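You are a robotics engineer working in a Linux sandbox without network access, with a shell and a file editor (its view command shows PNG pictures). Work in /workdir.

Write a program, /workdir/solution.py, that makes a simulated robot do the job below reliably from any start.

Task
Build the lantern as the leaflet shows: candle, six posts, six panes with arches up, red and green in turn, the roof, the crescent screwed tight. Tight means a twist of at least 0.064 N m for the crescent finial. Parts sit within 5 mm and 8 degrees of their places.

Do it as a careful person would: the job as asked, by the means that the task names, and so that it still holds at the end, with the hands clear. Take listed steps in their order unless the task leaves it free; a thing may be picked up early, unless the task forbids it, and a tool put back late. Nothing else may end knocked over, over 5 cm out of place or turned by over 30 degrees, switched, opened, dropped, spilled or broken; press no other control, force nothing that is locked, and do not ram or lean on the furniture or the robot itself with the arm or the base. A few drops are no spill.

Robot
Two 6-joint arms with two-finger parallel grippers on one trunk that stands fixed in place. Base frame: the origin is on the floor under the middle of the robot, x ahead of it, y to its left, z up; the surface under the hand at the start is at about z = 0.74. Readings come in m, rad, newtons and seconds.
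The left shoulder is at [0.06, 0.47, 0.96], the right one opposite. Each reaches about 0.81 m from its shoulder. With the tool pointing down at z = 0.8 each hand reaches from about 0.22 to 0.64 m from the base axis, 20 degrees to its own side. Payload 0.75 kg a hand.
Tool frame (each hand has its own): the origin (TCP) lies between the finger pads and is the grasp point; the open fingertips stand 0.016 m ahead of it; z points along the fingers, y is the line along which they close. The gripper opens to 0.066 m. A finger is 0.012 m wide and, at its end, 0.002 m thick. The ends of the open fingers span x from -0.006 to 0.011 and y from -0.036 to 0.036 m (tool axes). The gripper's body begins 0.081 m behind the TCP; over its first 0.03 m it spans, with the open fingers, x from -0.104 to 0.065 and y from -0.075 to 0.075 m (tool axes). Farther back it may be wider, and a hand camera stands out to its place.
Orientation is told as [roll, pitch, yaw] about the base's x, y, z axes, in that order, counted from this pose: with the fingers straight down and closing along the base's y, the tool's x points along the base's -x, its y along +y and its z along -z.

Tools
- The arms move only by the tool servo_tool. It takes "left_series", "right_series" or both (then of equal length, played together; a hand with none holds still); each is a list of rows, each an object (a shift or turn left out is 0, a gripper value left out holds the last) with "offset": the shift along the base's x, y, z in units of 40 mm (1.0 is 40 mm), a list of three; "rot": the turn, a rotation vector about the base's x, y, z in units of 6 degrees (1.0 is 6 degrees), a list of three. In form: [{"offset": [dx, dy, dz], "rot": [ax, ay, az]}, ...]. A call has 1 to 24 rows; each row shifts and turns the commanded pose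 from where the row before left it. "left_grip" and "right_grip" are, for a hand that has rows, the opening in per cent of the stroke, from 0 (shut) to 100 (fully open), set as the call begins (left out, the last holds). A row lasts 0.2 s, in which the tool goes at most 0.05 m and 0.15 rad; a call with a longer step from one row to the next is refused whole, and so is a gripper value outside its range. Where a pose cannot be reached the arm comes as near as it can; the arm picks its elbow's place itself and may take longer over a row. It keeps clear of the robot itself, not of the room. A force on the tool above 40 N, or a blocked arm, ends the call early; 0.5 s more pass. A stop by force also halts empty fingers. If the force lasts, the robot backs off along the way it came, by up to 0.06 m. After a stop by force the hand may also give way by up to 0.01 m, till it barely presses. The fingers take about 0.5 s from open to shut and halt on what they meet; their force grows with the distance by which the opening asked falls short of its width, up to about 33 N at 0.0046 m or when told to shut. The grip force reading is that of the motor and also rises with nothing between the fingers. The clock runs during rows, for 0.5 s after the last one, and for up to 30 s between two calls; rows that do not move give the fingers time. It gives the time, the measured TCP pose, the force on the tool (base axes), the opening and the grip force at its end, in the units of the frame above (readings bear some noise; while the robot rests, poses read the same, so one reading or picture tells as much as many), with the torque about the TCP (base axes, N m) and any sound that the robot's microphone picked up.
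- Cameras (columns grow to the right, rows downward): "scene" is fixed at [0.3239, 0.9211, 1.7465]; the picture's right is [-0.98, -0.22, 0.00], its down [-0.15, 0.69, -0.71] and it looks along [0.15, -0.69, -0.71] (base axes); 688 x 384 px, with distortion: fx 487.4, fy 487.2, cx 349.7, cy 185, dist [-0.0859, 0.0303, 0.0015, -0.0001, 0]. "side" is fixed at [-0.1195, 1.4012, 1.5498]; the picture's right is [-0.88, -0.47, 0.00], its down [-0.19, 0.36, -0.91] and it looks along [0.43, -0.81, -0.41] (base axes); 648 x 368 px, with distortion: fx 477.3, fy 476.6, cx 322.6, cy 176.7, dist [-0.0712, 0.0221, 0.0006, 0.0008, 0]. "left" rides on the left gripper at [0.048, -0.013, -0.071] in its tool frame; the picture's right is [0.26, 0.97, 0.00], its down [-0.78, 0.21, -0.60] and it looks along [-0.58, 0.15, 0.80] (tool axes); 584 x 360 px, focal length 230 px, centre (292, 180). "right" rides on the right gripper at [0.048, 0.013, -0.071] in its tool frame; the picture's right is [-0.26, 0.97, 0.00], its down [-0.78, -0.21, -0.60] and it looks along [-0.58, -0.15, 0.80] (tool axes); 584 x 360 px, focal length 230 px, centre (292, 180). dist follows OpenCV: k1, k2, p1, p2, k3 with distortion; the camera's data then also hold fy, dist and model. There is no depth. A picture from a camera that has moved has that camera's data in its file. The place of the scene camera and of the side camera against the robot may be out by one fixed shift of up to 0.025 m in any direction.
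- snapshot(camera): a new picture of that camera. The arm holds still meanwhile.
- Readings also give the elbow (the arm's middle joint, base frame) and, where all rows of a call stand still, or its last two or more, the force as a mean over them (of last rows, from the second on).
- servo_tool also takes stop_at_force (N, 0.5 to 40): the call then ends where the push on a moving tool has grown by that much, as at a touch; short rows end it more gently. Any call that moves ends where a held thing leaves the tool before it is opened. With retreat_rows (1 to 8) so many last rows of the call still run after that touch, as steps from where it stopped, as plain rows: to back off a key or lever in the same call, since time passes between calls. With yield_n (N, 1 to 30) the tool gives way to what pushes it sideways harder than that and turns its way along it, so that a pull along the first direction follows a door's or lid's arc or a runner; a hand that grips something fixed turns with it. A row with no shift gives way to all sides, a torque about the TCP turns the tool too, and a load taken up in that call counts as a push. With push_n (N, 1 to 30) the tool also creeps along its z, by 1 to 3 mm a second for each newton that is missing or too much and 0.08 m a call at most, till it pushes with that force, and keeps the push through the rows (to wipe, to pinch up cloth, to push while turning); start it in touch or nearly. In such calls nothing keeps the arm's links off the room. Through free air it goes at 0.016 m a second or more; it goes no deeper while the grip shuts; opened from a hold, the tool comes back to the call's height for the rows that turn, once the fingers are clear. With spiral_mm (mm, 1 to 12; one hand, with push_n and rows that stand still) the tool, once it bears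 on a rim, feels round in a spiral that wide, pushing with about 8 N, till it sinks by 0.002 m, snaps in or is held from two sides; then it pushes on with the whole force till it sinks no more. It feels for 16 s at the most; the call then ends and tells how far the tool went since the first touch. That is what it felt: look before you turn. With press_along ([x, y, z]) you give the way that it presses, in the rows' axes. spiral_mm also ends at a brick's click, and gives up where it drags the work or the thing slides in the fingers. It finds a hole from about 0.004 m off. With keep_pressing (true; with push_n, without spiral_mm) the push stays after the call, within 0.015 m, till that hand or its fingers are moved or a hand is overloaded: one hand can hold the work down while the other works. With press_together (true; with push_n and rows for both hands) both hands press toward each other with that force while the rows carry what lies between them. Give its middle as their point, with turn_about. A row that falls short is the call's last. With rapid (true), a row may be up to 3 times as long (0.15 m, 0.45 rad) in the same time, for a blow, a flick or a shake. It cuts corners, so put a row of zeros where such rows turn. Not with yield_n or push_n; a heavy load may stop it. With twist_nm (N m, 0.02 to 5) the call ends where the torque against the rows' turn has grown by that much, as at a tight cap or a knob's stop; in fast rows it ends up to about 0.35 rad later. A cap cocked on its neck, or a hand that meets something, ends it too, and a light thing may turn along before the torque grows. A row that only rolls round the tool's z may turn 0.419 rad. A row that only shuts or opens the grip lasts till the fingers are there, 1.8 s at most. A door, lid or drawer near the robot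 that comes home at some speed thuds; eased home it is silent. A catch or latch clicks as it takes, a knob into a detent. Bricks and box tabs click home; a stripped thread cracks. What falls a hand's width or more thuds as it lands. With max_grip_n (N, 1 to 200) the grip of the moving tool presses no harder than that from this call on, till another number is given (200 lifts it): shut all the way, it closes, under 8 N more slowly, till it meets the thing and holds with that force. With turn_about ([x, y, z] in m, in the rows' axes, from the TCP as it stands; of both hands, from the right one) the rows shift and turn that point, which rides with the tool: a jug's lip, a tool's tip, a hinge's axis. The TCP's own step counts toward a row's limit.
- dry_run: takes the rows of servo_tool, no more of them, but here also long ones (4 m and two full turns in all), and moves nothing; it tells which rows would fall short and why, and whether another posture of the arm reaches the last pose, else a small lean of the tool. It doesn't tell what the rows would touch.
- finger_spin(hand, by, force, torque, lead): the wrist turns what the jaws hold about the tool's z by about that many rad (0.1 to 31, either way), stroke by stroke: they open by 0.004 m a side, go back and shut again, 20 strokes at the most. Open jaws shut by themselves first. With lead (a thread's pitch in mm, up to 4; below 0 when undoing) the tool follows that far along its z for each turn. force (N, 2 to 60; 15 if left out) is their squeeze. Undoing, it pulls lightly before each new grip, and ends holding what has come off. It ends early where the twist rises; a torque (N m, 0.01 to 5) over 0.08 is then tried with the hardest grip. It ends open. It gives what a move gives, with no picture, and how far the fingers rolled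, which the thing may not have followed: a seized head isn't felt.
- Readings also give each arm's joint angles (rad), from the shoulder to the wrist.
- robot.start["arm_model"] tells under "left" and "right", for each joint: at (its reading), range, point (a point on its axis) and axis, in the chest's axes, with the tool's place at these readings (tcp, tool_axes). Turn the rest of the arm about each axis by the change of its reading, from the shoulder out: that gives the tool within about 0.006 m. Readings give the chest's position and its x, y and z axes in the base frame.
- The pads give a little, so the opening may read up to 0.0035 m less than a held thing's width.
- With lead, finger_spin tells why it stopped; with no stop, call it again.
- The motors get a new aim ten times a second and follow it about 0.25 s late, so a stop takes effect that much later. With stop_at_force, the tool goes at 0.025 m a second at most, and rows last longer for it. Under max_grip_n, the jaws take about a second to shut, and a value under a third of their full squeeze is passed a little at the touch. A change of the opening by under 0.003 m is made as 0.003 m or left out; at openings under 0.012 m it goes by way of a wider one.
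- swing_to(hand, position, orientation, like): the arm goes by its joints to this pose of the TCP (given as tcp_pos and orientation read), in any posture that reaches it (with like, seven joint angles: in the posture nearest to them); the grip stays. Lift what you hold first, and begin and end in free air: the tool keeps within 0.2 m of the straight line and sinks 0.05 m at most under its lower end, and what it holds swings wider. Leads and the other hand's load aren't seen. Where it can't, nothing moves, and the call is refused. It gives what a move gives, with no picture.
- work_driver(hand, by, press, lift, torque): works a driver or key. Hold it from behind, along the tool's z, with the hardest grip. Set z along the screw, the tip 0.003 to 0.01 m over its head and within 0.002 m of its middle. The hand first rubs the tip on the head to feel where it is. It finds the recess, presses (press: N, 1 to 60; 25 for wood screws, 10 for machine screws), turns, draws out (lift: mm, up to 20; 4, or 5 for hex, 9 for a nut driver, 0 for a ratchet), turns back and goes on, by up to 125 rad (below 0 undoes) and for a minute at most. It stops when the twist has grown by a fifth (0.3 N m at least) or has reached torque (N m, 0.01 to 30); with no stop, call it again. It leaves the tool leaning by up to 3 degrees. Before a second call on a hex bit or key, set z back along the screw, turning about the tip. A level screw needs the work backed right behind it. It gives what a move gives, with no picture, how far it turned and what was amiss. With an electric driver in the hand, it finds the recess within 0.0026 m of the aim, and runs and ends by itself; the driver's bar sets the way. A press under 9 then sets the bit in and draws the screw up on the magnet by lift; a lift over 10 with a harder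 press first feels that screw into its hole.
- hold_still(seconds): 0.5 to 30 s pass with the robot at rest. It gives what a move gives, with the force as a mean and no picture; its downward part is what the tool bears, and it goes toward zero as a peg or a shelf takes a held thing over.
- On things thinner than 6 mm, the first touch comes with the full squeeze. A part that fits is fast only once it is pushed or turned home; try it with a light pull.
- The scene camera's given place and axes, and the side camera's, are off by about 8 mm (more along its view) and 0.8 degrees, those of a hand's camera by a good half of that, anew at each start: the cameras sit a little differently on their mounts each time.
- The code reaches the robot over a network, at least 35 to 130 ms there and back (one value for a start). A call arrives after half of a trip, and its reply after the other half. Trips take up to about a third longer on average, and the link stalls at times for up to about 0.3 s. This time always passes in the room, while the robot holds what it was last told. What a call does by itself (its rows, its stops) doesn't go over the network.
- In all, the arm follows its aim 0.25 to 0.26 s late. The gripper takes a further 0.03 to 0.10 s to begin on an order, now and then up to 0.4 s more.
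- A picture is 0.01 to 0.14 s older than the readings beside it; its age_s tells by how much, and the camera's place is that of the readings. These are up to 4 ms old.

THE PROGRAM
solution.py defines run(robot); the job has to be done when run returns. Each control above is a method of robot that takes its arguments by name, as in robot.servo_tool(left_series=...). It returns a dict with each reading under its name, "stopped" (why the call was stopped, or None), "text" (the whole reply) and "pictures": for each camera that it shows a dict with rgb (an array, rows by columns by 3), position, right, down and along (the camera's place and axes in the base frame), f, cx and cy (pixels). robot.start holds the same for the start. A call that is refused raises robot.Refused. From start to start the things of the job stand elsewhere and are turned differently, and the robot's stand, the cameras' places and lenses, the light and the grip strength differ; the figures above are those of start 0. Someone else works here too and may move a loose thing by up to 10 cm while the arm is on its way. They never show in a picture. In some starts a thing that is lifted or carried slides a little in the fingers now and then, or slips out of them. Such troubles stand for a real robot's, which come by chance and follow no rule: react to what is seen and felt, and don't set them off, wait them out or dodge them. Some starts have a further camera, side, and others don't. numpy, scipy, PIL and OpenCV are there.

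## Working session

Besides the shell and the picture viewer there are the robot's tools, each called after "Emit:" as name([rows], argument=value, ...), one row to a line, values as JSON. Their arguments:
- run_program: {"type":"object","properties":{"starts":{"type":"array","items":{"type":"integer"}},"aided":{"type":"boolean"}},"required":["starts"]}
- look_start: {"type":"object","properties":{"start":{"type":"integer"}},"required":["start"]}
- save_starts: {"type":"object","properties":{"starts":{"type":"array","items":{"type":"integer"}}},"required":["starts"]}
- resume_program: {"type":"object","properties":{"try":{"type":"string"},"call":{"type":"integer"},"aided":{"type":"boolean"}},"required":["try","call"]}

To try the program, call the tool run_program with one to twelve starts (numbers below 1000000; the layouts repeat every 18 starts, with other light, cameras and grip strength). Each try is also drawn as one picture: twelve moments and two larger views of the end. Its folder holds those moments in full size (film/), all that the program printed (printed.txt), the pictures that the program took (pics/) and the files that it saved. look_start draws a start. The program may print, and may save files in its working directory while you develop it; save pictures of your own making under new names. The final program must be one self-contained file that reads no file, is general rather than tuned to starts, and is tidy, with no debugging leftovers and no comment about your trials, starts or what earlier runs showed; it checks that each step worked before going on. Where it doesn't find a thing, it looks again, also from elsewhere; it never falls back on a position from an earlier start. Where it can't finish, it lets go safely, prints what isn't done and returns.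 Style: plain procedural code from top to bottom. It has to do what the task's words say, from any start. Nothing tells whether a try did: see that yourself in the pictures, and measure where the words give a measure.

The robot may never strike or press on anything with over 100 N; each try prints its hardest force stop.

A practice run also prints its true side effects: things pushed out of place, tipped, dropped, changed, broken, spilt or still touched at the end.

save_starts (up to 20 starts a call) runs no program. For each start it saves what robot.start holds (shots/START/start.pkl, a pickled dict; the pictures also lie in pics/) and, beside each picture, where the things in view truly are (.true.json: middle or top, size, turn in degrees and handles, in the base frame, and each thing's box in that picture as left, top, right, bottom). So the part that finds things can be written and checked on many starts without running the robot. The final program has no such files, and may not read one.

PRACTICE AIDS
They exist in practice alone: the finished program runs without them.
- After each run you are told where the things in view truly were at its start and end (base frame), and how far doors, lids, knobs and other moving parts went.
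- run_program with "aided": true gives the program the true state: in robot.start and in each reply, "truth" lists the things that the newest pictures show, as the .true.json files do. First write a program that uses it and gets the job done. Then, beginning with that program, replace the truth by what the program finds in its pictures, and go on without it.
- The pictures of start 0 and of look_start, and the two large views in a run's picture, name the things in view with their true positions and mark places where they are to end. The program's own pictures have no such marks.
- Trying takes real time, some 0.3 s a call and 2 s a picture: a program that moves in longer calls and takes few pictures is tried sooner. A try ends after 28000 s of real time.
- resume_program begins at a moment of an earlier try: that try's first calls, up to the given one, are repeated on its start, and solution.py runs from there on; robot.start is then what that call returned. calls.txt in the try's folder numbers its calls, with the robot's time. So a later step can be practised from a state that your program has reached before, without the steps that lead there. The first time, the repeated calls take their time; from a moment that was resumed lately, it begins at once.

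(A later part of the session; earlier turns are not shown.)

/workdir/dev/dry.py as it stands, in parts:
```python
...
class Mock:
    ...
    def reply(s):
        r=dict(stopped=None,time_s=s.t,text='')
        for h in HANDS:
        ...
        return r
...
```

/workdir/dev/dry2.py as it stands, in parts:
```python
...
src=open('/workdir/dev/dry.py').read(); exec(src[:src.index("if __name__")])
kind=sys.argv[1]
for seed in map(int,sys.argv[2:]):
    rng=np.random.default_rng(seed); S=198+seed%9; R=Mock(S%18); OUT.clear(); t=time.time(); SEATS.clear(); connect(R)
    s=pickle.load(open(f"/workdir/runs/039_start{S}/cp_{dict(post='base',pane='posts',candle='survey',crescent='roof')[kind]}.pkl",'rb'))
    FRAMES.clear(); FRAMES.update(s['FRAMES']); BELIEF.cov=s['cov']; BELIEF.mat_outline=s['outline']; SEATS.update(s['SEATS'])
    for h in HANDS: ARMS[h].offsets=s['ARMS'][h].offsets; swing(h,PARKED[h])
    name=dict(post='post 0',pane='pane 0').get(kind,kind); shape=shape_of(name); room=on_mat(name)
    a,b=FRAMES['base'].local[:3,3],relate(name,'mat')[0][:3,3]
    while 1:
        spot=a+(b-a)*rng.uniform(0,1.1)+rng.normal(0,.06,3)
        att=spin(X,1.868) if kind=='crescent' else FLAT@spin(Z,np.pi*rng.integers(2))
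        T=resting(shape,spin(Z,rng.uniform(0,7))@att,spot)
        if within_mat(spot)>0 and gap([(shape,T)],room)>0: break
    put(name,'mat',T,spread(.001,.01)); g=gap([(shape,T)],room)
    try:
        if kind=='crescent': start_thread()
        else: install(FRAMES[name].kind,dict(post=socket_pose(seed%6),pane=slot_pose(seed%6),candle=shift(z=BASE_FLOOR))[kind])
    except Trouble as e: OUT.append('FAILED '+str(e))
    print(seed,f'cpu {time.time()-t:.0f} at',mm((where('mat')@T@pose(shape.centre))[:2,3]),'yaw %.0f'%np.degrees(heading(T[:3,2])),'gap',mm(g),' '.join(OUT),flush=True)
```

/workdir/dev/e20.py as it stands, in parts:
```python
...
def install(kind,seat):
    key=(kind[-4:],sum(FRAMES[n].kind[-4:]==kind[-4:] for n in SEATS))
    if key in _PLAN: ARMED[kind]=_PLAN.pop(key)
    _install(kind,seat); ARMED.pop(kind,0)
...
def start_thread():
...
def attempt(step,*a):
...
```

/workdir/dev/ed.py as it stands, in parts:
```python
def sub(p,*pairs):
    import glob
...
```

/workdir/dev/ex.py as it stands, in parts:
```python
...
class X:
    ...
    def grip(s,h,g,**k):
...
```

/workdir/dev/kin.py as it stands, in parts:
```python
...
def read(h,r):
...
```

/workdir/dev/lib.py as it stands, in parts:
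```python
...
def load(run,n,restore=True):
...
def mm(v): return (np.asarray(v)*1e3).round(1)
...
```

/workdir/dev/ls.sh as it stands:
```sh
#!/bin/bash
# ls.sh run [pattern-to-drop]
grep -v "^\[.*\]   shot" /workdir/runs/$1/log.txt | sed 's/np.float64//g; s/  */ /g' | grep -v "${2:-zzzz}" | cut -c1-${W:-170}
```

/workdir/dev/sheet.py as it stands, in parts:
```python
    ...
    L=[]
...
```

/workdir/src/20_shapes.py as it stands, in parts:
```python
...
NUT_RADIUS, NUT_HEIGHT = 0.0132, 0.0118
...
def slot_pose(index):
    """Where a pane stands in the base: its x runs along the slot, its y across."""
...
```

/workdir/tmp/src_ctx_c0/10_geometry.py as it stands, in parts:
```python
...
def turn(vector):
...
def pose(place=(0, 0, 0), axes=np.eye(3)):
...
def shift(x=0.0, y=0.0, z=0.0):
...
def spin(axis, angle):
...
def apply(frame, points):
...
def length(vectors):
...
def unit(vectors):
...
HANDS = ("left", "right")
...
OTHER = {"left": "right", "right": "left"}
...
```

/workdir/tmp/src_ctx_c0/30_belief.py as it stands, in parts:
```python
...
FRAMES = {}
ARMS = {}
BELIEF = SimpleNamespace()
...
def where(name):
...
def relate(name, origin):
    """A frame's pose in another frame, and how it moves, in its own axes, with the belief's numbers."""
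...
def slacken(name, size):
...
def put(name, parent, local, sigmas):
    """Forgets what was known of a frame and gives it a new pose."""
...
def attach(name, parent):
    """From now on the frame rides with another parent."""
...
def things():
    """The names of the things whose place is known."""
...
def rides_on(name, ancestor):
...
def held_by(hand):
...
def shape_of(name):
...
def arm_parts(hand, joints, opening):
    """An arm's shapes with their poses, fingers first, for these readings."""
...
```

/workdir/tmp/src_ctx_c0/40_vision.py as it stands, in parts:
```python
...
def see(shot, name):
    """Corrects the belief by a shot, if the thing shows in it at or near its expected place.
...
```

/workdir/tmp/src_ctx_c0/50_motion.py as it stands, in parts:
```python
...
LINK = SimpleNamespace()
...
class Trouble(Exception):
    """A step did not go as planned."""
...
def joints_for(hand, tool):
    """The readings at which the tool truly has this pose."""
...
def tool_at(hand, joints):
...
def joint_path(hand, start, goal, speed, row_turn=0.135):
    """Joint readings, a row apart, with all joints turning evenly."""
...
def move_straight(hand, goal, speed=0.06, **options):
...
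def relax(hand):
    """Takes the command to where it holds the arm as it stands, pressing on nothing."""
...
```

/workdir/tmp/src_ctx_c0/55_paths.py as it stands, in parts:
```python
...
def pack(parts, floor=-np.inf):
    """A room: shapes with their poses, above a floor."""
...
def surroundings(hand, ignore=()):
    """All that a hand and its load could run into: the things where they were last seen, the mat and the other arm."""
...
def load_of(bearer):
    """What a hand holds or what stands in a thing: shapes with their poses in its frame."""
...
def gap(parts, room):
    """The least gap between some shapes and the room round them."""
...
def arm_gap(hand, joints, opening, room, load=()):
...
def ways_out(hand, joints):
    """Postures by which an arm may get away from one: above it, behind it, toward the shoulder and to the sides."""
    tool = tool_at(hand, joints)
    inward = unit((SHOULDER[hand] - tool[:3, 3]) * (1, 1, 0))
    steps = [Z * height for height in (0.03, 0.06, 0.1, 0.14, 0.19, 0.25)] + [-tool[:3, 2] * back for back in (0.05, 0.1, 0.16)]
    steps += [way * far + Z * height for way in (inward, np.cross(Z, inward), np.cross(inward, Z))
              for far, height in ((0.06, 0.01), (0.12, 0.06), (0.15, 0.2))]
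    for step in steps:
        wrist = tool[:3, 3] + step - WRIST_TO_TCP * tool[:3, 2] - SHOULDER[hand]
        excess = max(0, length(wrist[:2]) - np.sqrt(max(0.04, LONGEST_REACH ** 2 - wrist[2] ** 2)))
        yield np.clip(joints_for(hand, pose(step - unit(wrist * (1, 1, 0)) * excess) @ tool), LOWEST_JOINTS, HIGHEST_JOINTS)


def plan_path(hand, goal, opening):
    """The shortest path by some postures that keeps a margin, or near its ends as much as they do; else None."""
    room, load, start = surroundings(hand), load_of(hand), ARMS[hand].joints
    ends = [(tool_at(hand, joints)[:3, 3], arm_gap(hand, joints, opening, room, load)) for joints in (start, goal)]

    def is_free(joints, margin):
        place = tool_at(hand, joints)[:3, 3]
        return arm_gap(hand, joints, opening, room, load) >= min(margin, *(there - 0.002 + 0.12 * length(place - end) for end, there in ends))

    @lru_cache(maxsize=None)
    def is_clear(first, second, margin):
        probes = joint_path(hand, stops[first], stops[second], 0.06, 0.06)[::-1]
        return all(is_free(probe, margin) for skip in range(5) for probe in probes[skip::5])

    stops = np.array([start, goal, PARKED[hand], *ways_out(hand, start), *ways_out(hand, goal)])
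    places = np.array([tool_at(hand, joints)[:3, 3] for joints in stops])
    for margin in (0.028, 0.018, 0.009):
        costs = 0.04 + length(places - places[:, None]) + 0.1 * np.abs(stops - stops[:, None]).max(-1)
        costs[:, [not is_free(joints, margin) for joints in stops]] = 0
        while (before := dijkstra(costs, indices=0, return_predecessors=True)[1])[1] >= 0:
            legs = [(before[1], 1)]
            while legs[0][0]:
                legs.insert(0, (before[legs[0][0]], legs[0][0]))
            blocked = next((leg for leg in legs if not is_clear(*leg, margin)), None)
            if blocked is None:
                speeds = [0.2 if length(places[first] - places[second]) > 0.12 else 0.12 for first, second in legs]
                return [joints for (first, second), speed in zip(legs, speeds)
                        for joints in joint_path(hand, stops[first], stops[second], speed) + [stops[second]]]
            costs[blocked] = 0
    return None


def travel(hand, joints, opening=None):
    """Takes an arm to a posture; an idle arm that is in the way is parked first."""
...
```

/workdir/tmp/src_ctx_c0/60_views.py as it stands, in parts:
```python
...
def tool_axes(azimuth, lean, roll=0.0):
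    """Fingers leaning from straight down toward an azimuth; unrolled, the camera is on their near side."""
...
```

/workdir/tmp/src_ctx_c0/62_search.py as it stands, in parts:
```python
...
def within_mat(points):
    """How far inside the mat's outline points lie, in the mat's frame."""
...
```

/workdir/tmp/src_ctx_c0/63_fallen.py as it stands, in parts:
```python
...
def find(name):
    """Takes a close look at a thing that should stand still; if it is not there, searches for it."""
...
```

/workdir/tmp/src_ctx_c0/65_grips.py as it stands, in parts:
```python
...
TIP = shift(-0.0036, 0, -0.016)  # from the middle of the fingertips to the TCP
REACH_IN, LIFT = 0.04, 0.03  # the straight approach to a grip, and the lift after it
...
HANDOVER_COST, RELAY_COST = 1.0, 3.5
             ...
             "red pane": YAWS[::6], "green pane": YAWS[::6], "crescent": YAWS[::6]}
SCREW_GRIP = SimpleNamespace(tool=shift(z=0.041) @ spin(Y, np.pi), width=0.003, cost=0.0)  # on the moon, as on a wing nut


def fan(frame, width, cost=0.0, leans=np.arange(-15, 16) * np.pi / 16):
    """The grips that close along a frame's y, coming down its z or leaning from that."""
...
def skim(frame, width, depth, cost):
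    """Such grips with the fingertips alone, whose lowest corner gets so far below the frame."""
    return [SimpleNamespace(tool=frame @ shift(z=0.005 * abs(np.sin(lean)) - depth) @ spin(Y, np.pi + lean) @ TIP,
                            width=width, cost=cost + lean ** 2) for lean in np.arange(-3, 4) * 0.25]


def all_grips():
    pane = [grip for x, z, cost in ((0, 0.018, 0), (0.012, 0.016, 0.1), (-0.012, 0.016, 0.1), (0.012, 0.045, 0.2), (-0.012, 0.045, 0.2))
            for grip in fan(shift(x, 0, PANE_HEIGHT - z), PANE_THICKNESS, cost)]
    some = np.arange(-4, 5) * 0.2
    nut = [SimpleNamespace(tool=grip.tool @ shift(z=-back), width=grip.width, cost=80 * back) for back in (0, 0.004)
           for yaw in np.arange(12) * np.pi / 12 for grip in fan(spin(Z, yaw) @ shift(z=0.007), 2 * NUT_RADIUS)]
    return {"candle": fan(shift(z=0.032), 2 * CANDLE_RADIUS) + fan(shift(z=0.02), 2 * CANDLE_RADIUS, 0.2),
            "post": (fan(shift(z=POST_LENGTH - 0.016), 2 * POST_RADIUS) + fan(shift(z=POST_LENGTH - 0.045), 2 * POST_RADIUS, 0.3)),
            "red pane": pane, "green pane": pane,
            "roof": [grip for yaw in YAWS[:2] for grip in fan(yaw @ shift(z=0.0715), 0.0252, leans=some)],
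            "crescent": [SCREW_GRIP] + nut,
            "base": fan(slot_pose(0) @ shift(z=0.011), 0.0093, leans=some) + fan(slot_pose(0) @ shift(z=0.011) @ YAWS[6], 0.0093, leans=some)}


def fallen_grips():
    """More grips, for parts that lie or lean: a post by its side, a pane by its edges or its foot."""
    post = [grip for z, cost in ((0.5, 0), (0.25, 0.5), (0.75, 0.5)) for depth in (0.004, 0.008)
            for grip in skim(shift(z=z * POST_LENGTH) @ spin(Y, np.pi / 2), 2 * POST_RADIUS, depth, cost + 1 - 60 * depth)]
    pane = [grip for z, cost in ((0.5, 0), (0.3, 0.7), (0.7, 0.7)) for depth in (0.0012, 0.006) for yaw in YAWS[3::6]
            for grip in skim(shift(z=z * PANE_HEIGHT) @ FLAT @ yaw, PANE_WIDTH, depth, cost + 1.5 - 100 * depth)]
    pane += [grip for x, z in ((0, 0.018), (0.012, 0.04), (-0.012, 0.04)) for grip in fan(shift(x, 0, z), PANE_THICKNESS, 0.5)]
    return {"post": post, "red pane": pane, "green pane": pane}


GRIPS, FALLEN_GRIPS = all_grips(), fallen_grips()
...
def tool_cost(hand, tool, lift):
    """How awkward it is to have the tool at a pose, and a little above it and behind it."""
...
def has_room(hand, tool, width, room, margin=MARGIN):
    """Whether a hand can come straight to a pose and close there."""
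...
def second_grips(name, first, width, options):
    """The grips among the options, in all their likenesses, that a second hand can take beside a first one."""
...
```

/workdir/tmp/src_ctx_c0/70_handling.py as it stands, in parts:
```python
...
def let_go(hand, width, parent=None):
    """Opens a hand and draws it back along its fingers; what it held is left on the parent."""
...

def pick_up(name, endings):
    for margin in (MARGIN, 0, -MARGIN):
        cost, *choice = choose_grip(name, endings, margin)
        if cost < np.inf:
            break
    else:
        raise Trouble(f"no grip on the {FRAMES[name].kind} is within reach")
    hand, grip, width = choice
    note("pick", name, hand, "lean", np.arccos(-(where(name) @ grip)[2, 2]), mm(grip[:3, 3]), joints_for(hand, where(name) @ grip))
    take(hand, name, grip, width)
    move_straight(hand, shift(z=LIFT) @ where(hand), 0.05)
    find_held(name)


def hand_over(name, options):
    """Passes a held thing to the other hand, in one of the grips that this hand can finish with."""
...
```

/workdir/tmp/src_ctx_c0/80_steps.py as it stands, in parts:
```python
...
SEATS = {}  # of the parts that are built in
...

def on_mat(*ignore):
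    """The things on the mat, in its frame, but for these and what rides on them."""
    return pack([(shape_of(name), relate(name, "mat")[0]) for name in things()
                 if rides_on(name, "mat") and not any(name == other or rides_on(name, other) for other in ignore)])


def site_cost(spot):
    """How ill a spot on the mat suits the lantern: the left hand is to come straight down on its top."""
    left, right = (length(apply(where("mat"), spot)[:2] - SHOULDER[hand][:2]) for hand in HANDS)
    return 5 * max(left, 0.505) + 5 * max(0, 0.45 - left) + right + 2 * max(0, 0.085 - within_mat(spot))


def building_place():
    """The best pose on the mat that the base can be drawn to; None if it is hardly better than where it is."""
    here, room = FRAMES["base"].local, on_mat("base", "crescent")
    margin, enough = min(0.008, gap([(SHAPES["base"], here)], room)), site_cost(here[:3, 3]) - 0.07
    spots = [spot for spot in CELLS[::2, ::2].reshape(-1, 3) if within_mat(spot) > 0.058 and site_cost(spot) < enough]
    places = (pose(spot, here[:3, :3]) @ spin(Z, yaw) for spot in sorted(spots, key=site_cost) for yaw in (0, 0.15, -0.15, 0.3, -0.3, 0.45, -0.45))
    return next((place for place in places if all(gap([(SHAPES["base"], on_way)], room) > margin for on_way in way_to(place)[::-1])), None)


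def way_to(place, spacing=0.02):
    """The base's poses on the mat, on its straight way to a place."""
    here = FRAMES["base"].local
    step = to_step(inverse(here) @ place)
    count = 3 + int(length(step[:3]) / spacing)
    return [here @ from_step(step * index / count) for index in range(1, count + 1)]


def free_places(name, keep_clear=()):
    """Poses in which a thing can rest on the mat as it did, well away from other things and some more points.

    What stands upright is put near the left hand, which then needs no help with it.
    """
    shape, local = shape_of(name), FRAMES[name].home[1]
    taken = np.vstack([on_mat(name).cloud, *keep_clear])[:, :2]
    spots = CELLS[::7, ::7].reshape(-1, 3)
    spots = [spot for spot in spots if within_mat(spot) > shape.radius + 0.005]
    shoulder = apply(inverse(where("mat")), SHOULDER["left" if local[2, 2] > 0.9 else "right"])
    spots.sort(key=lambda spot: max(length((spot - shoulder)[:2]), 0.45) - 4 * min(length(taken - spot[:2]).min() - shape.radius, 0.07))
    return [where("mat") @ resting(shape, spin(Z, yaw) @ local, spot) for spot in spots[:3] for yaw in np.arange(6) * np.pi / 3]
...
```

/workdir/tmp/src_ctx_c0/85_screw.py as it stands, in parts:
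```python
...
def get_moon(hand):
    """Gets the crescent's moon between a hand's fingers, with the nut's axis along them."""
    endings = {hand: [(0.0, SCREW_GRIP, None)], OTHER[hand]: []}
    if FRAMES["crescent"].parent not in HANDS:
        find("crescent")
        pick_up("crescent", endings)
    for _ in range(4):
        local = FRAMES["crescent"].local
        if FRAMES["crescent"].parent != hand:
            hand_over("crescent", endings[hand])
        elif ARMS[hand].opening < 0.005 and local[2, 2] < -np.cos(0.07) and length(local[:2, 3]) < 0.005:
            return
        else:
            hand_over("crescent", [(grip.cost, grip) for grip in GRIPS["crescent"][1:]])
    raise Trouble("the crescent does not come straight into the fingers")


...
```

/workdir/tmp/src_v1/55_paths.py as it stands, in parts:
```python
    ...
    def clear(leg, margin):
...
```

View /tmp/s.png

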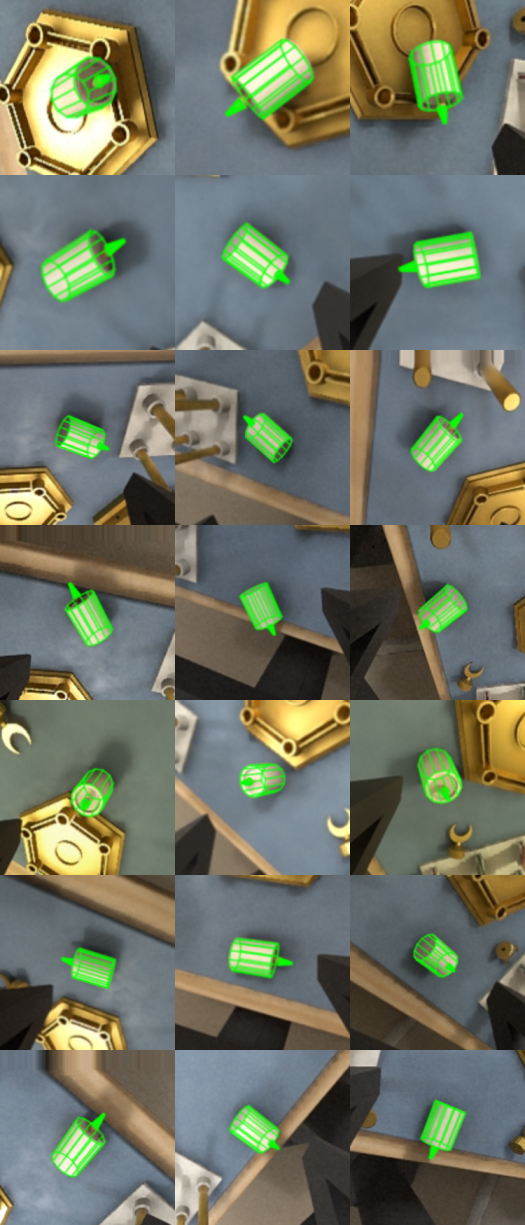

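```bash
cd /workdir; cat dev/c7.py; for r in runs/039* runs/042*; do echo -n "${r:5} "; grep -h "TRUTH" $r/log.txt | grep -o "can r[0-9]* z[0-9]* t[0-9]*" | tr '\n' ';'; echo; done; W=150 dev/ls.sh 039_start204 "feel\|turn" | grep -n "TROUBLE\|STOPPED\|CHECKP\|candle" | head -50
```

```text
exec(open('/workdir/dev/lib.py').read())
run=sys.argv[1]
for n in range(int(sys.argv[2]),int(sys.argv[3])):
    shot=load(run,n)
    if FRAMES['base'].parent!='mat': continue
    fb=fit_thing(shot,'base')
    if merit(fb)<.6: continue
    accept(shot,'base',fb); put('candle','base',shift(z=BASE_FLOOR),spread((.001,.001,.002),(.08,.08,.01)))
    f=fit_thing(shot,'candle')
    if f is None or len(f.trust)<62 or f.quality<.68: continue
    accept(shot,'candle',f); T=relate('candle','base')[0]; print(n,shot.hand[0],round(shot.t),f'{f.quality:.2f}/{len(f.trust)} tilt {np.degrees(np.arccos(T[2,2])):.1f} z {T[2,3]*1e3-12:.1f}',end=' | ')
039_start198 can r1 z798 t2;can r1 z798 t2;can r1 z798 t2;can r1 z798 t2;can r1 z798 t2;can r1 z798 t2;
039_start199 can r0 z797 t0;can r0 z797 t0;can r0 z797 t0;can r0 z797 t0;can r0 z797 t0;can r0 z797 t0;
039_start200 can r1 z798 t1;can r1 z798 t1;can r1 z798 t1;can r1 z798 t1;can r0 z798 t1;can r0 z798 t1;
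039_start201 can r1 z798 t1;can r1 z798 t1;can r1 z797 t1;can r1 z797 t1;can r1 z797 t1;can r1 z797 t1;
039_start202 can r0 z797 t0;can r0 z797 t0;can r0 z797 t0;can r0 z797 t0;can r0 z797 t0;can r0 z797 t0;
039_start203 can r0 z797 t1;can r0 z797 t1;can r1 z797 t1;can r1 z797 t1;can r1 z797 t1;can r1 z797 t1;
039_start204 can r1 z798 t2;can r1 z798 t2;can r4 z799 t9;can r4 z799 t9;can r4 z799 t9;can r4 z799 t9;
039_start205 can r0 z798 t0;can r0 z798 t0;can r0 z798 t0;can r0 z798 t0;can r0 z798 t0;can r0 z798 t0;
039_start206 can r1 z797 t0;can r1 z797 t0;can r0 z797 t0;can r0 z797 t0;can r0 z797 t0;can r0 z797 t0;
039_start207 can r1 z798 t0;can r1 z798 t0;
039_start208 can r1 z797 t0;can r1 z797 t0;can r1 z797 t0;can r1 z797 t0;can r0 z797 t0;can r0 z797 t0;
039_start209 can r1 z797 t1;can r1 z797 t1;can r0 z797 t1;can r0 z797 t1;can r1 z797 t1;can r1 z797 t1;
042_start229 can r1 z798 t1;can r1 z798 t1;can r0 z798 t1;can r0 z798 t1;can r0 z798 t1;can r0 z798 t1;
042_start230 can r0 z797 t0;can r0 z797 t0;can r0 z797 t0;can r0 z797 t0;can r1 z797 t0;can r1 z797 t0;
042_start231 can r1 z797 t0;can r1 z797 t0;
042_start232 can r47 z796 t60;
042_start233 can r0 z797 t0;can r0 z797 t0;can r0 z797 t0;can r0 z797 t0;
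042_start234 can r1 z797 t0;can r1 z797 t0;
042_start235 can r0 z797 t0;can r0 z797 t0;
042_start236 can r1 z797 t0;can r1 z797 t0;
6:[ 52.0 c28] detect candle 0.75
8:[ 52.0 c28] CHECKPOINT survey call 28
9:[ 52.0 c28] endings candle {'left': [0.39, 0.46, 0.6], 'right': [1.18, 1.33, 1.42]}
10:[ 65.7 c30] pick candle left lean 0.59 [ 1.95 -0. 40.32] [-0.77 0.85 1.25 -0.49 1.47 2.43]
11:[ 80.0 c37] at grip candle [ 1.78 0.81 2.95 -6.26 10.01 0.63]
13:[ 82.6 c40] insert candle left [-0.69 0.89 1.14 -0.22 0.53 0.19]
14:[ 98.8 c50] hover candle [ 0.46 -0.2 9.58]
18:[ 115.0 c69] TRUTH candle [0.546, 0.03] can r1 z798 t2
19:[ 115.0 c69] seat candle [ 0.59 -0.03 1.65 16.46 28.2 0.04]
20:[ 115.0 c69] TRUTH candle [0.546, 0.03] can r1 z798 t2
21:[ 115.0 c69] seat candle [ 0.59 -0.03 1.65 16.46 28.2 0.04]
22:[ 115.0 c69] CHECKPOINT candle call 69
46:[ 165.5 c105] CHECKPOINT base call 105
119:[ 405.6 c312] CHECKPOINT posts call 312
137:[ 643.4 c530] TROUBLE install the red pane does not go into its seat
210:[1004.5 c840] CHECKPOINT panes call 840
211:[1010.7 c845] TRUTH candle [0.391, 0.066] can r4 z799 t9
212:[1010.7 c845] seat candle [ -0.6 -0.78 2.72 55.99 -61.92 -0.09]
213:[1010.7 c845] TRUTH candle [0.391, 0.066] can r4 z799 t9
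214:[1010.7 c845] seat candle [ -0.6 -0.78 2.72 55.99 -61.92 -0.09]
268:[1027.7 c856] STOPPED servo_tool stopped in row 6 (left hand): the held thing left the tool; the commanded pose is now the measured one
270:[1031.1 c857] TROUBLE install stopped in row 6 (left hand): the held thing left the tool; the commanded pose is now the measured one
285:[1088.4 c904] CHECKPOINT roof call 904
294:[1152.4 c946] CHECKPOINT started call 946
309:[1446.5 c1162] CHECKPOINT tight call 1162
313:[1467.0 c1182] TRUTH candle [0.391, 0.066] can r4 z799 t9
314:[1467.0 c1182] seat candle [ -0.59 -0.8 2.72 55.66 -61.87 -0.09]
315:[1467.0 c1182] TRUTH candle [0.391, 0.066] can r4 z799 t9
316:[1467.0 c1182] seat candle [ -0.59 -0.8 2.72 55.66 -61.87 -0.09]
```

```bash
cd /workdir; cat > dev/p1.py <<'EOF'
exec(open('/workdir/dev/lib.py').read())
shot=load('042_start235',109); LINK.lenses=pickle.load(open('/workdir/dev/lenses.pkl','rb')); h='left'; see(shot,'pane 3')
room,ld,j=surroundings(h),load_of(h),ARMS[h].joints; print(j,ARMS[h].opening)
def gaps(j): 
    p=arm_parts(h,j,ARMS[h].opening); return mm([gap([x],room) for x in p[:3]+[(s,p[0][1]@l) for s,l in ld]])
print(gaps(j))
for w in ways_out(h,j): print(mm(tool_at(h,w)[:3,3]-where(h)[:3,3]),w.round(2),gaps(w),[float(gaps(q).min()) for q in joint_path(h,j,w,.06,.06)][:6])
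EOF
python3 dev/p1.py; N=420 python3 dev/show.py 042_start235 101 106 109 >/dev/null
```

```text
[-0.6511  0.3138  2.175  -0.632   0.4455 -2.3481] 0.046
[19.1  9.6 30.   2.4]
[ 0.  0. 30.] [-0.65  0.23  2.16 -0.52  0.52 -2.47] [20.6 30.  30.   2.2] [2.4, 1.7, 2.2]
[ 0. -0. 60.] [-0.65  0.16  2.13 -0.44  0.61 -2.56] [20.3 30.  30.   2.1] [1.5, 1.0, 0.9, 1.3, 2.1]
[  0.   0. 100.] [-0.65  0.07  2.08 -0.37  0.73 -2.66] [21.5 30.  30.  26.4] [1.4, 0.6, 0.1, -0.1, 0.2, 0.9]
[  0.   0. 140.] [-0.65  0.01  2.02 -0.32  0.86 -2.73] [30. 30. 30. 30.] [1.0, -0.2, -1.1, -0.9, -0.9, 1.8]
[  0.   0. 190.] [-0.65 -0.05  1.91 -0.28  1.01 -2.8 ] [30. 30. 30. 30.] [1.0, 0.2, -0.7, -1.4, -1.1, -1.3]
[  0.  -0. 250.] [-0.65 -0.09  1.75 -0.25  1.2  -2.87] [30. 30. 30. 30.] [0.9, 0.1, -1.4, -1.0, -1.2, -1.5]
[-3.6 19.1 46. ] [-0.61  0.16  2.2  -0.5   0.57 -2.46] [30.  30.  30.  -1.3] [2.2, 1.2, -1.0, -1.4, -1.3]
[-7.2 38.3 92.1] [-0.56  0.01  2.2  -0.42  0.71 -2.53] [30. 30. 30. 30.] [2.5, 0.7, -1.1, -1.3, -1.3, 1.2]
[-11.5  61.3 147.4] [-0.5  -0.14  2.16 -0.36  0.91 -2.57] [30. 30. 30. 30.] [2.7, 1.1, -0.7, -1.3, -1.5, 3.0]
[-42.8  42.   10. ] [-0.62  0.15  2.4  -0.73  0.41 -2.22] [24.5 10.9 30.  11.9] [2.3, 2.2, 2.0, 1.5, 5.0, 10.9]
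[-85.7  84.   60. ] [-0.57 -0.17  2.56 -0.53  0.56 -2.39] [22.9 30.  30.  11.2] [3.0, 2.6, 2.9, 3.3, 4.4, 9.8]
[-107.1  105.   200. ] [-0.54 -0.57  2.33 -0.29  1.14 -2.72] [30. 30. 30. 30.] [1.3, 1.3, 0.3, -0.5, -0.3, 10.5]
[-42.  -42.8  10. ] [-0.83  0.28  2.18 -0.53  0.4  -2.61] [15.4 12.1 30.  -0.4] [-1.1, -1.4, -1.0, -1.5, -1.2, -0.4]
[-84.  -85.7  60. ] [-1.01  0.17  2.11 -0.27  0.51 -2.9 ] [22.7 30.  30.  10.2] [-1.4, -1.2, -1.5, -1.1, -2.2, -1.1]
[-105.  -107.1  200. ] [-1.1  -0.02  1.84 -0.1   0.95  2.9 ] [30. 30. 30. 30.] [0.0, -1.0, -0.9, -1.0, -1.4, -1.2]
[42.  42.8 10. ] [-0.48  0.32  2.12 -0.6   0.55 -2.24] [30. 30. 30. -1.] [-1.2, -1.5, -1.2, -1.2, -1.3, -1.0]
[84.  85.7 60. ] [-0.32  0.25  1.99 -0.47  0.78 -2.25] [30. 30. 30. 30.] [-0.7, -1.4, -1.1, -1.1, -1.4, -0.8]
[105.  107.1 200. ] [-0.25  0.1   1.69 -0.35  1.22 -2.42] [30. 30. 30. 30.] [-0.9, -1.5, -1.3, -1.4, -1.4, -1.4]
```

View /tmp/s.png

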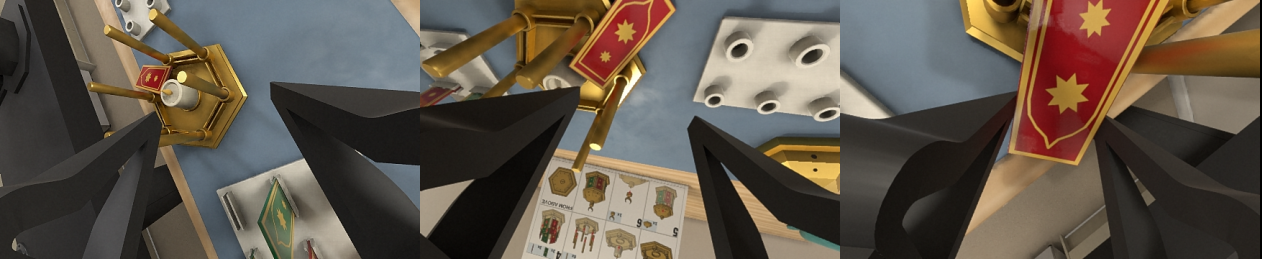

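```bash
cd /workdir; cat > /tmp/e.py <<'EOF'
exec(open('/workdir/dev/ed.py').read())
sub('55','''    """The shortest path by some postures that keeps a margin, or near its ends as much as they do; else None."""''',
'''    """The shortest path by some postures that keeps a margin, or near its ends as much as they do; else None.

    Out of a narrow spot it may at first come closer still.
    """''',
'''    def is_free(joints, margin):
        place = tool_at(hand, joints)[:3, 3]
        return arm_gap(hand, joints, opening, room, load) >= min(margin, *(there - 0.002 + 0.12 * length(place - end) for end, there in ends))

    @lru_cache(maxsize=None)
    def is_clear(first, second, margin):
        probes = joint_path(hand, stops[first], stops[second], 0.06, 0.06)[::-1]
        return all(is_free(probe, margin) for skip in range(5) for probe in probes[skip::5])
''','''    def is_free(joints, margin, closer):
        leaving, arriving = (there - 0.002 + 0.12 * length(tool_at(hand, joints)[:3, 3] - end) for end, there in ends)
        return arm_gap(hand, joints, opening, room, load) >= min(margin, leaving - closer, arriving)

    @lru_cache(maxsize=None)
    def is_clear(first, second, *demand):
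        probes = joint_path(hand, stops[first], stops[second], 0.06, 0.06)[::-1]
        return all(is_free(probe, *demand) for skip in range(5) for probe in probes[skip::5])
''',
'''    for margin in (0.028, 0.018, 0.009):''','''    for demand in [(0.028, 0), (0.018, 0), (0.009, 0)] + [(0.009, 0.003), (0.009, 0.006), (0.009, 0.012)] * int(ends[0][1] < 0.01):''',
'''not is_free(joints, margin) for''','''not is_free(joints, *demand) for''',
'''is_clear(*leg, margin)''','''is_clear(*leg, *demand)''',
'''for way in (inward, np.cross(Z, inward), np.cross(inward, Z))''','''for way in (inward, -inward, np.cross(Z, inward), np.cross(inward, Z))''')
sub('65','''SCREW_GRIP = SimpleNamespace(tool=shift(z=0.041) @ spin(Y, np.pi), width=0.003, cost=0.0)  # on the moon, as on a wing nut
''','''SCREW_GRIP = SimpleNamespace(tool=shift(z=0.041) @ spin(Y, np.pi), width=0.003, cost=0.0)  # on the moon, as on a wing nut
''',
'''    nut = [SimpleNamespace(tool=grip.tool @ shift(z=-back), width=grip.width, cost=80 * back) for back in (0, 0.004)''',
'''    moon = [SCREW_GRIP] + fan(shift(z=0.033), SCREW_GRIP.width, 2 * HANDOVER_COST, leans=(0.5, -0.5, 0.8, -0.8, 1.2, -1.2))
    nut = [SimpleNamespace(tool=grip.tool @ shift(z=-back), width=grip.width, cost=80 * back) for back in (0, 0.004)''',
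'''"crescent": [SCREW_GRIP] + nut,''','''"crescent": moon + nut,''',
'''for lean in np.arange(-3, 4) * 0.25]''','''for lean in np.arange(-4, 5) * 0.22]''',
'''((0.5, 0), (0.3, 0.7), (0.7, 0.7)) for depth in (0.0012, 0.006)''','''((0.5, 0), (0.3, 0.7), (0.7, 0.7), (0.12, 1.5), (0.88, 1.5)) for depth in (0.0012, 0.006)''')
sub('85','''    endings = {hand: [(0.0, SCREW_GRIP, None)], OTHER[hand]: []}
''','''    moon, nut = ([(grip.cost, grip, None) for grip in GRIPS["crescent"] if grip.width == width] for width in (SCREW_GRIP.width, 2 * NUT_RADIUS))
''','''        pick_up("crescent", endings)
    for _ in range(4):''','''        pick_up("crescent", {hand: moon, OTHER[hand]: []})
    for _ in range(6):''','''hand_over("crescent", endings[hand])''','''hand_over("crescent", moon)''','''hand_over("crescent", [(grip.cost, grip) for grip in GRIPS["crescent"][1:]])''','''hand_over("crescent", nut)''')
sub('70','''def pick_up(name, endings):
''','''def on_mat(*ignore):
    """The things on the mat, in its frame, but for these and what rides on them."""
    return pack([(shape_of(name), relate(name, "mat")[0]) for name in things()
                 if rides_on(name, "mat") and not any(name == other or rides_on(name, other) for other in ignore)])


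def way_into_open(name):
    """The level step that takes a lying part farthest from other things, above all tall ones, and past them."""
    shape, here, others = shape_of(name), FRAMES[name].local, on_mat(name)

    def worth(step):
        points = apply(pose(step) @ here, shape.vertices)
        free = (length(points[:, None, :2] - others.cloud[:, :2]) - 0.5 * others.cloud[:, 2]).min()
        passing = min(gap([(shape, pose(part * step + 0.002 * Z) @ here)], others) for part in np.linspace(0.1, 1, 8))
        return min(free, 0.02) + 8 * min(passing, 0) + min(within_mat(points).min() - 0.02, 0) - 0.1 * length(step)

    return max((turn(Z * BELIEF.random.uniform(0, 7)) @ X * far for far in np.linspace(0.03, 0.12, 80)), key=worth)


def draw_out(name):
    """Draws a lying part into the open, pressed under shut fingertips."""
    shape, step, random, options = shape_of(name), where("mat")[:3, :3] @ way_into_open(name), BELIEF.random, []
    rooms = {hand: surroundings(hand, [name, OTHER[hand]]) for hand in HANDS}
    for hand, _ in product(HANDS, range(400)):
        along = where(name)[:3, 2] * random.uniform(-0.7, 0.7) * shape.radius
        point = apply(where(name), shape.centre) + along + Z * (np.ptp(shape.vertices, axis=0).min() / 2 + 0.004)
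        tool = pose(point, tool_axes(random.uniform(0, 7), random.uniform(0, 0.85), random.uniform(0, 7))) @ TIP
        options.append((tool_cost(hand, tool, LIFT) + tool_cost(hand, pose(step) @ tool, LIFT) - 30 * along @ unit(step), hand, tool))
    for cost, hand, tool in sorted(options, key=lambda option: option[0]):
        if cost < 7 and all(has_room(hand, pose(part * step) @ tool, 0, rooms[hand], 0) for part in np.linspace(0, 1, 5)):
            break
    else:
        return
    note("draw out", name, hand, mm(step), "lean", np.arccos(-tool[2, 2]))
    travel(hand, joints_for(hand, tool @ shift(z=-REACH_IN)), 0)
    move_straight(hand, tool)
    for _ in range(5):
        for _ in range(8):
            if (where(hand) - tool_at(hand, ARMS[hand].sent))[2, 3] > 0.004:
                break
            push_to(hand, shift(z=-0.002) @ tool_at(hand, ARMS[hand].sent))
        push_to(hand, pose(step / 5) @ tool_at(hand, ARMS[hand].sent))
        note("  drawn", mm((where(hand) - tool)[:3, 3]), mm((where(hand) - tool_at(hand, ARMS[hand].sent))[:3, 3]), LINK.reply[hand + "_ft_force"])
    put(name, "mat", pose(step) @ FRAMES[name].local, np.zeros(6))
    attach(name, None)
    relax(hand)
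    let_go(hand, 0)


def pick_up(name, endings):
''','''    else:
        raise Trouble(f"no grip on the {FRAMES[name].kind} is within reach")
    hand, grip''','''    else:
        if FRAMES[name].parent == "mat" and abs(where(name)[2, 2]) < 0.7:
            draw_out(name)
        raise Trouble(f"no grip on the {FRAMES[name].kind} is within reach")
    hand, grip''')
sub('80','''def on_mat(*ignore):
    """The things on the mat, in its frame, but for these and what rides on them."""
    return pack([(shape_of(name), relate(name, "mat")[0]) for name in things()
                 if rides_on(name, "mat") and not any(name == other or rides_on(name, other) for other in ignore)])


''','')
EOF
python3 /tmp/e.py; python3 - <<'EOF'
s=open('/workdir/dev/dry2.py').read()
s=s.replace("""    try:
        if kind=='crescent': start_thread()
        else: install(FRAMES[name].kind,""","""    try:
        if kind=='crescent': attempt(start_thread)
        else: attempt(install,FRAMES[name].kind,""").replace("kind=sys.argv[1]","""kind=sys.argv[1]
def search_part(name): attach(name,'mat'); slacken(name,.001); OUT.append('S')
_n=note
def note(*a):
    if a[0]=='draw out': OUT.append(f'draw{a[2][0]}{length(a[3]):.0f}')
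    if a[0]=='TROUBLE': OUT.append('T:'+str(a[2])[:12])
    else: _n(*a)
_sg=set_grip
def set_grip(hand,o,**k):
    if held_by(hand) and not o: R.next=ARMS[hand].opening+.0013
    _sg(hand,o,**k)
_do=draw_out
def draw_out(name):
    global push_to
    R.next=.0013; p=push_to
    def push_to(hand,goal,*a):
        if (goal-tool_at(hand,ARMS[hand].sent))[2,3]>-.001: p(hand,goal,*a)
    try: _do(name)
    finally: push_to=p""").replace("att=spin(X,1.868) if","att=spin(X,1.868*(seed%2)) if").replace("    name=dict(","    BELIEF.tints={1:1}; name=dict(").replace("a+(b-a)*rng.uniform(0,1.1)","a+(b-a)*rng.uniform(0,1.1 if kind!='crescent' else 1.4)")
open('/workdir/dev/dry2.py','w').write(s)
EOF
(timeout 550 python3 dev/dry2.py pane 0 2 3 7 15 16 17 18 19 20 > /tmp/a.txt 2>&1 &  (timeout 550 python3 dev/dry2.py post 4 7 19; python3 dev/dry2.py crescent $(seq 0 15) ) > /tmp/b.txt 2>&1; wait); cat /tmp/a.txt /tmp/b.txt
```

```text
0 cpu 10 at [536.  -10.8] yaw 180 gap 1.7 T:no grip on t T:no grip on t T:no grip on t T:no grip on t T:no grip on t FAILED no grip on the green pane is within reach
2 cpu 8 at [486.1  58.2] yaw -64 gap 12.2 drawl36 T:no grip on t S paL0.4 > e1.1
3 cpu 12 at [ 286.4 -186.7] yaw -109 gap 8.1 T:no grip on t T:no grip on t T:no grip on t T:no grip on t T:no grip on t FAILED no grip on the green pane is within reach
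7 cpu 13 at [ 268.  -221.6] yaw -98 gap 8.0 T:no grip on t T:no grip on t T:no grip on t T:no grip on t T:no grip on t FAILED no grip on the green pane is within reach
15 cpu 16 at [416.5 -77.4] yaw 143 gap 3.1 T:no grip on t T:no grip on t T:no grip on t T:no grip on t T:no grip on t FAILED no grip on the green pane is within reach
16 cpu 6 at [ 255.3 -374.6] yaw -168 gap 13.9 paR0.2 > e1.2
17 cpu 7 at [390.1 -83.2] yaw 14 gap 5.8 paR0.2 > > e1.3
18 cpu 9 at [558.7  -7. ] yaw 120 gap 7.0 T:no grip on t T:no grip on t T:no grip on t T:no grip on t T:no grip on t FAILED no grip on the green pane is within reach
19 cpu 13 at [451.2   4.8] yaw -162 gap 0.1 T:no grip on t T:no grip on t T:no grip on t T:no grip on t T:no grip on t FAILED no grip on the green pane is within reach
20 cpu 11 at [ 267.5 -139. ] yaw 92 gap 11.7 drawr104 T:no grip on t S drawr31 T:no grip on t S paR0.0 > e1.6
4 cpu 10 at [484.2 289.2] yaw -61 gap 0.0 drawl84 T:no grip on t S poL0.0 > e1.2
7 cpu 12 at [298.7 127.5] yaw -11 gap 1.7 drawl43 T:no grip on t S poL0.2 > e1.3
19 cpu 10 at [426.1 465.5] yaw 10 gap 8.0 drawl37 T:no grip on t S poL0.0 > > e1.5
0 cpu 19 at [420.8  -5.6] yaw 0 gap 0.6 T:no grip on t T:no grip on t T:no grip on t T:no grip on t T:no grip on t FAILED no grip on the crescent is within reach
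1 cpu 50 at [596.6   5.7] yaw 35 gap 30.0 crR0.7 > > > > > > T:the crescent > > > > > > T:the crescent > > > > > > T:the crescent > > > > > > T:the crescent > > > > > > T:the crescent FAILED the crescent does not come straight into the fingers
2 cpu 46 at [ 574.3 -114.2] yaw 0 gap 30.0 crR0.6 > > > > > > T:the crescent > > > > > > T:the crescent > > > > > > T:the crescent > > > > > > T:the crescent > > > > > > T:the crescent FAILED the crescent does not come straight into the fingers
3 cpu 3 at [ 513.5 -100.5] yaw -166 gap 30.0 crR0.5 > thread
4 cpu 47 at [332.6 -51.7] yaw 0 gap 9.9 crR0.8 > > > > > > T:the crescent > > > > > > T:the crescent > > > > > > T:the crescent > > > > > > T:the crescent > > > > > > T:the crescent FAILED the crescent does not come straight into the fingers
5 cpu 3 at [ 345.3 -360.4] yaw -90 gap 30.0 crR0.1 > thread
6 cpu 11 at [528.1  68.3] yaw 0 gap 19.0 T:no grip on t T:no grip on t T:no grip on t T:no grip on t T:no grip on t FAILED no grip on the crescent is within reach
7 cpu 3 at [367.1 -95. ] yaw 30 gap 6.8 crR0.5 > thread
8 cpu 16 at [428.  -64.4] yaw 0 gap 5.4 T:no grip on t T:no grip on t T:no grip on t T:no grip on t T:no grip on t FAILED no grip on the crescent is within reach
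9 cpu 47 at [513.7 -15.1] yaw -56 gap 11.0 crR0.6 > > > > > > T:the crescent > > > > > > T:the crescent > > > > > > T:the crescent > > > > > > T:the crescent > > > > > > T:the crescent FAILED the crescent does not come straight into the fingers
10 cpu 44 at [ 629.2 -163.9] yaw 0 gap 30.0 crR0.6 > > > > > > T:the crescent > > > > > > T:the crescent > > > > > > T:the crescent > > > > > > T:the crescent > > > > > > T:the crescent FAILED the crescent does not come straight into the fingers
11 cpu 28 at [465.7  89.6] yaw -31 gap 13.0 drawl58 T:no grip on t S drawl30 T:no grip on t S drawl32 T:no grip on t S drawl30 T:no grip on t S drawl30 T:no grip on t S FAILED no grip on the crescent is within reach
12 cpu 51 at [325.5 -96.5] yaw 0 gap 12.3 crR0.6 > > > > > > T:the crescent > > > > > > T:the crescent > > > > > > T:the crescent > > > > > > T:the crescent > > > > > > T:the crescent FAILED the crescent does not come straight into the fingers
13 cpu 4 at [333.3 -94.5] yaw 39 gap 17.0 crR0.3 > thread
14 cpu 48 at [ 369.4 -334.8] yaw 0 gap 30.0 crR0.4 > > > > > > T:the crescent > > > > > > T:the crescent > > > > > > T:the crescent > > > > > > T:the crescent > > > > > > T:the crescent FAILED the crescent does not come straight into the fingers
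15 cpu 3 at [468.9 -66.6] yaw 77 gap 30.0 crR0.3 > thread
```

```bash
cd /workdir; cat > /tmp/e.py <<'EOF'
exec(open('/workdir/dev/ed.py').read())
sub('85','''    if FRAMES["crescent"].parent not in HANDS:
        find("crescent")
        pick_up''','''    if FRAMES["crescent"].parent not in HANDS:
        find("crescent")
        pick_up''','''hand_over("crescent", nut)''','''hand_over("crescent", [option for option in nut if any(second_grips("crescent", option[1].tool, option[1].width, moon[:1]))])''')
s=open('/workdir/src/70_handling.py').read()
a,b=s.index('def way_into_open'),s.index('    note("draw out"')
s=s[:a]+'''def openness(name, step, others):
    """How far a level step takes a lying part from other things, above all tall ones, without meeting them or leaving the mat."""
    shape, here = shape_of(name), FRAMES[name].local
    points = apply(pose(step) @ here, shape.vertices)
    free = (length(points[:, None, :2] - others.cloud[:, :2]) - 0.5 * others.cloud[:, 2]).min()
    passing = min(gap([(shape, pose(part * step + 0.002 * Z) @ here)], others) for part in np.linspace(0.1, 1, 8))
    return min(free, 0.03) + 8 * min(passing, 0) + min(within_mat(points).min() - 0.01, 0) - 0.05 * length(step)


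def ways_to_draw(name):
    """Hands, tool poses just over a lying part, and level steps by which they can draw it into the open; the best first."""
    shape, random, others, options = shape_of(name), BELIEF.random, on_mat(name), []
    top = apply(where(name), shape.centre) + Z * (np.ptp(shape.vertices, axis=0).min() / 2 + 0.004)
    rooms = {hand: surroundings(hand, [name, OTHER[hand]]) for hand in HANDS}
    for hand, _ in product(HANDS, range(1200)):
        point = top + where(name)[:3, 2] * random.uniform(-0.8, 0.8) * shape.radius
        tool = pose(point, tool_axes(random.uniform(0, 7), random.uniform(0, 0.85), random.uniform(0, 7))) @ TIP
        if len(options) < 60 and tool_cost(hand, tool, LIFT) < 4 and has_room(hand, tool, 0, rooms[hand], 0):
            options.append((hand, tool))
    steps = [turn(Z * random.uniform(0, 7)) @ X * far for far in np.linspace(0.04, 0.12, 80)]
    for step in sorted(steps, key=lambda step: -openness(name, step, others))[:30]:
        for hand, tool in sorted(options, key=lambda option: tool_cost(*option, LIFT) - 30 * unit(step) @ apply(option[1], 0.016 * Z)):
            if tool_cost(hand, pose(step) @ tool, LIFT) < 4 and all(has_room(hand, pose(part * step) @ tool, 0, rooms[hand], 0) for part in (1, 0.7, 0.35)):
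                yield hand, tool, step


def draw_out(name, hand, tool, step):
    """Draws a lying part along, pressed under shut fingertips."""
'''+s[b:]
s=s.replace('''        if FRAMES[name].parent == "mat" and abs(where(name)[2, 2]) < 0.7:
            draw_out(name)
''','''        if FRAMES[name].parent == "mat" and (way := next(ways_to_draw(name), None)):
            draw_out(name, *way)
''')
open('/workdir/src/70_handling.py','w').write(s)
s=open('/workdir/dev/dry2.py').read().replace("def draw_out(name):","def draw_out(*a):").replace("_do(name)","_do(*a)")
s=s.replace("    try:\n        if kind=='crescent': attempt","""    if seed>200:
        s=pickle.load(open(f"/workdir/runs/042_start{seed}/cp_failed.pkl",'rb')); FRAMES.clear(); FRAMES.update(s['FRAMES']); BELIEF.cov=s['cov']; BELIEF.mat_outline=s['outline']; SEATS.clear(); SEATS.update(s['SEATS'])
        for h in HANDS: ARMS[h].offsets=s['ARMS'][h].offsets
        name=[n for n in FRAMES if n.startswith(kind) and FRAMES[n].parent=='mat' and 'rack' not in n][0]; T=FRAMES[name].local; seed=max(range(6),key=lambda i:min(length((slot_pose(i)-x)[:3,3]) for x in SEATS.values()))
    try:\n        if kind=='crescent': attempt""")
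open('/workdir/dev/dry2.py','w').write(s)
EOF
python3 /tmp/e.py; (timeout 550 python3 dev/dry2.py pane 234 236 0 2 3 7 15 18 19 20 > /tmp/a.txt 2>&1 &  (timeout 550 python3 dev/dry2.py crescent 233 0 1 2 4 6 8 9 10 11 12 14 ) > /tmp/b.txt 2>&1; wait); cat /tmp/a.txt /tmp/b.txt | sed 's/T:no grip on t/T/g' | cut -c1-200
```

```text
4 cpu 6 at [470.5 -22.5] yaw 173 gap 14.0 drawr64 T S paR0.5 e1.5
4 cpu 14 at [443.1  -9.6] yaw 19 gap 9.5 drawl54 T S drawl102 T S paL0.2 > e1.1
0 cpu 11 at [536.  -10.8] yaw 180 gap 1.7 T T T T T FAILED no grip on the green pane is within reach
2 cpu 7 at [486.1  58.2] yaw -64 gap 12.2 drawl48 T S paL0.4 > e1.1
3 cpu 12 at [ 286.4 -186.7] yaw -109 gap 8.1 drawr49 T S drawr55 T S paR0.2 > e1.2
7 cpu 9 at [ 268.  -221.6] yaw -98 gap 8.0 drawr99 T S drawr83 T S paR0.0 > e1.4
15 cpu 20 at [416.5 -77.4] yaw 143 gap 3.1 T T T T T FAILED no grip on the green pane is within reach
18 cpu 9 at [558.7  -7. ] yaw 120 gap 7.0 T T T T T FAILED no grip on the green pane is within reach
19 cpu 16 at [451.2   4.8] yaw -162 gap 0.1 T T T T T FAILED no grip on the green pane is within reach
20 cpu 17 at [ 267.5 -139. ] yaw 92 gap 11.7 drawr85 T S drawr40 T S drawr41 T S paR0.2 > e1.6
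5 cpu 6 at [ 377.1 -113.5] yaw 172 gap 7.9 crR0.4 > > > thread
0 cpu 12 at [420.8  -5.6] yaw 0 gap 0.6 drawr84 T S crR0.4 > > > thread
1 cpu 5 at [596.6   5.7] yaw 35 gap 30.0 crR0.7 > > > thread
2 cpu 5 at [ 574.3 -114.2] yaw 0 gap 30.0 crR0.6 > > > thread
4 cpu 7 at [332.6 -51.7] yaw 0 gap 9.9 crR0.8 > > > thread
6 cpu 13 at [528.1  68.3] yaw 0 gap 19.0 drawl61 T S drawl43 T S crL0.0 thread
8 cpu 16 at [428.  -64.4] yaw 0 gap 5.4 drawr83 T S drawr40 T S crR0.4 > > > thread
9 cpu 5 at [513.7 -15.1] yaw -56 gap 11.0 crR0.6 > > > thread
10 cpu 5 at [ 629.2 -163.9] yaw 0 gap 30.0 crR0.6 > > > thread
11 cpu 27 at [465.7  89.6] yaw -31 gap 13.0 drawl65 T S drawl46 T S drawl40 T S drawl40 T S drawl43 T S FAILED no grip on the crescent is within reach
12 cpu 9 at [325.5 -96.5] yaw 0 gap 12.3 crR0.6 > > > thread
14 cpu 7 at [ 369.4 -334.8] yaw 0 gap 30.0 crR0.4 > > > thread
```

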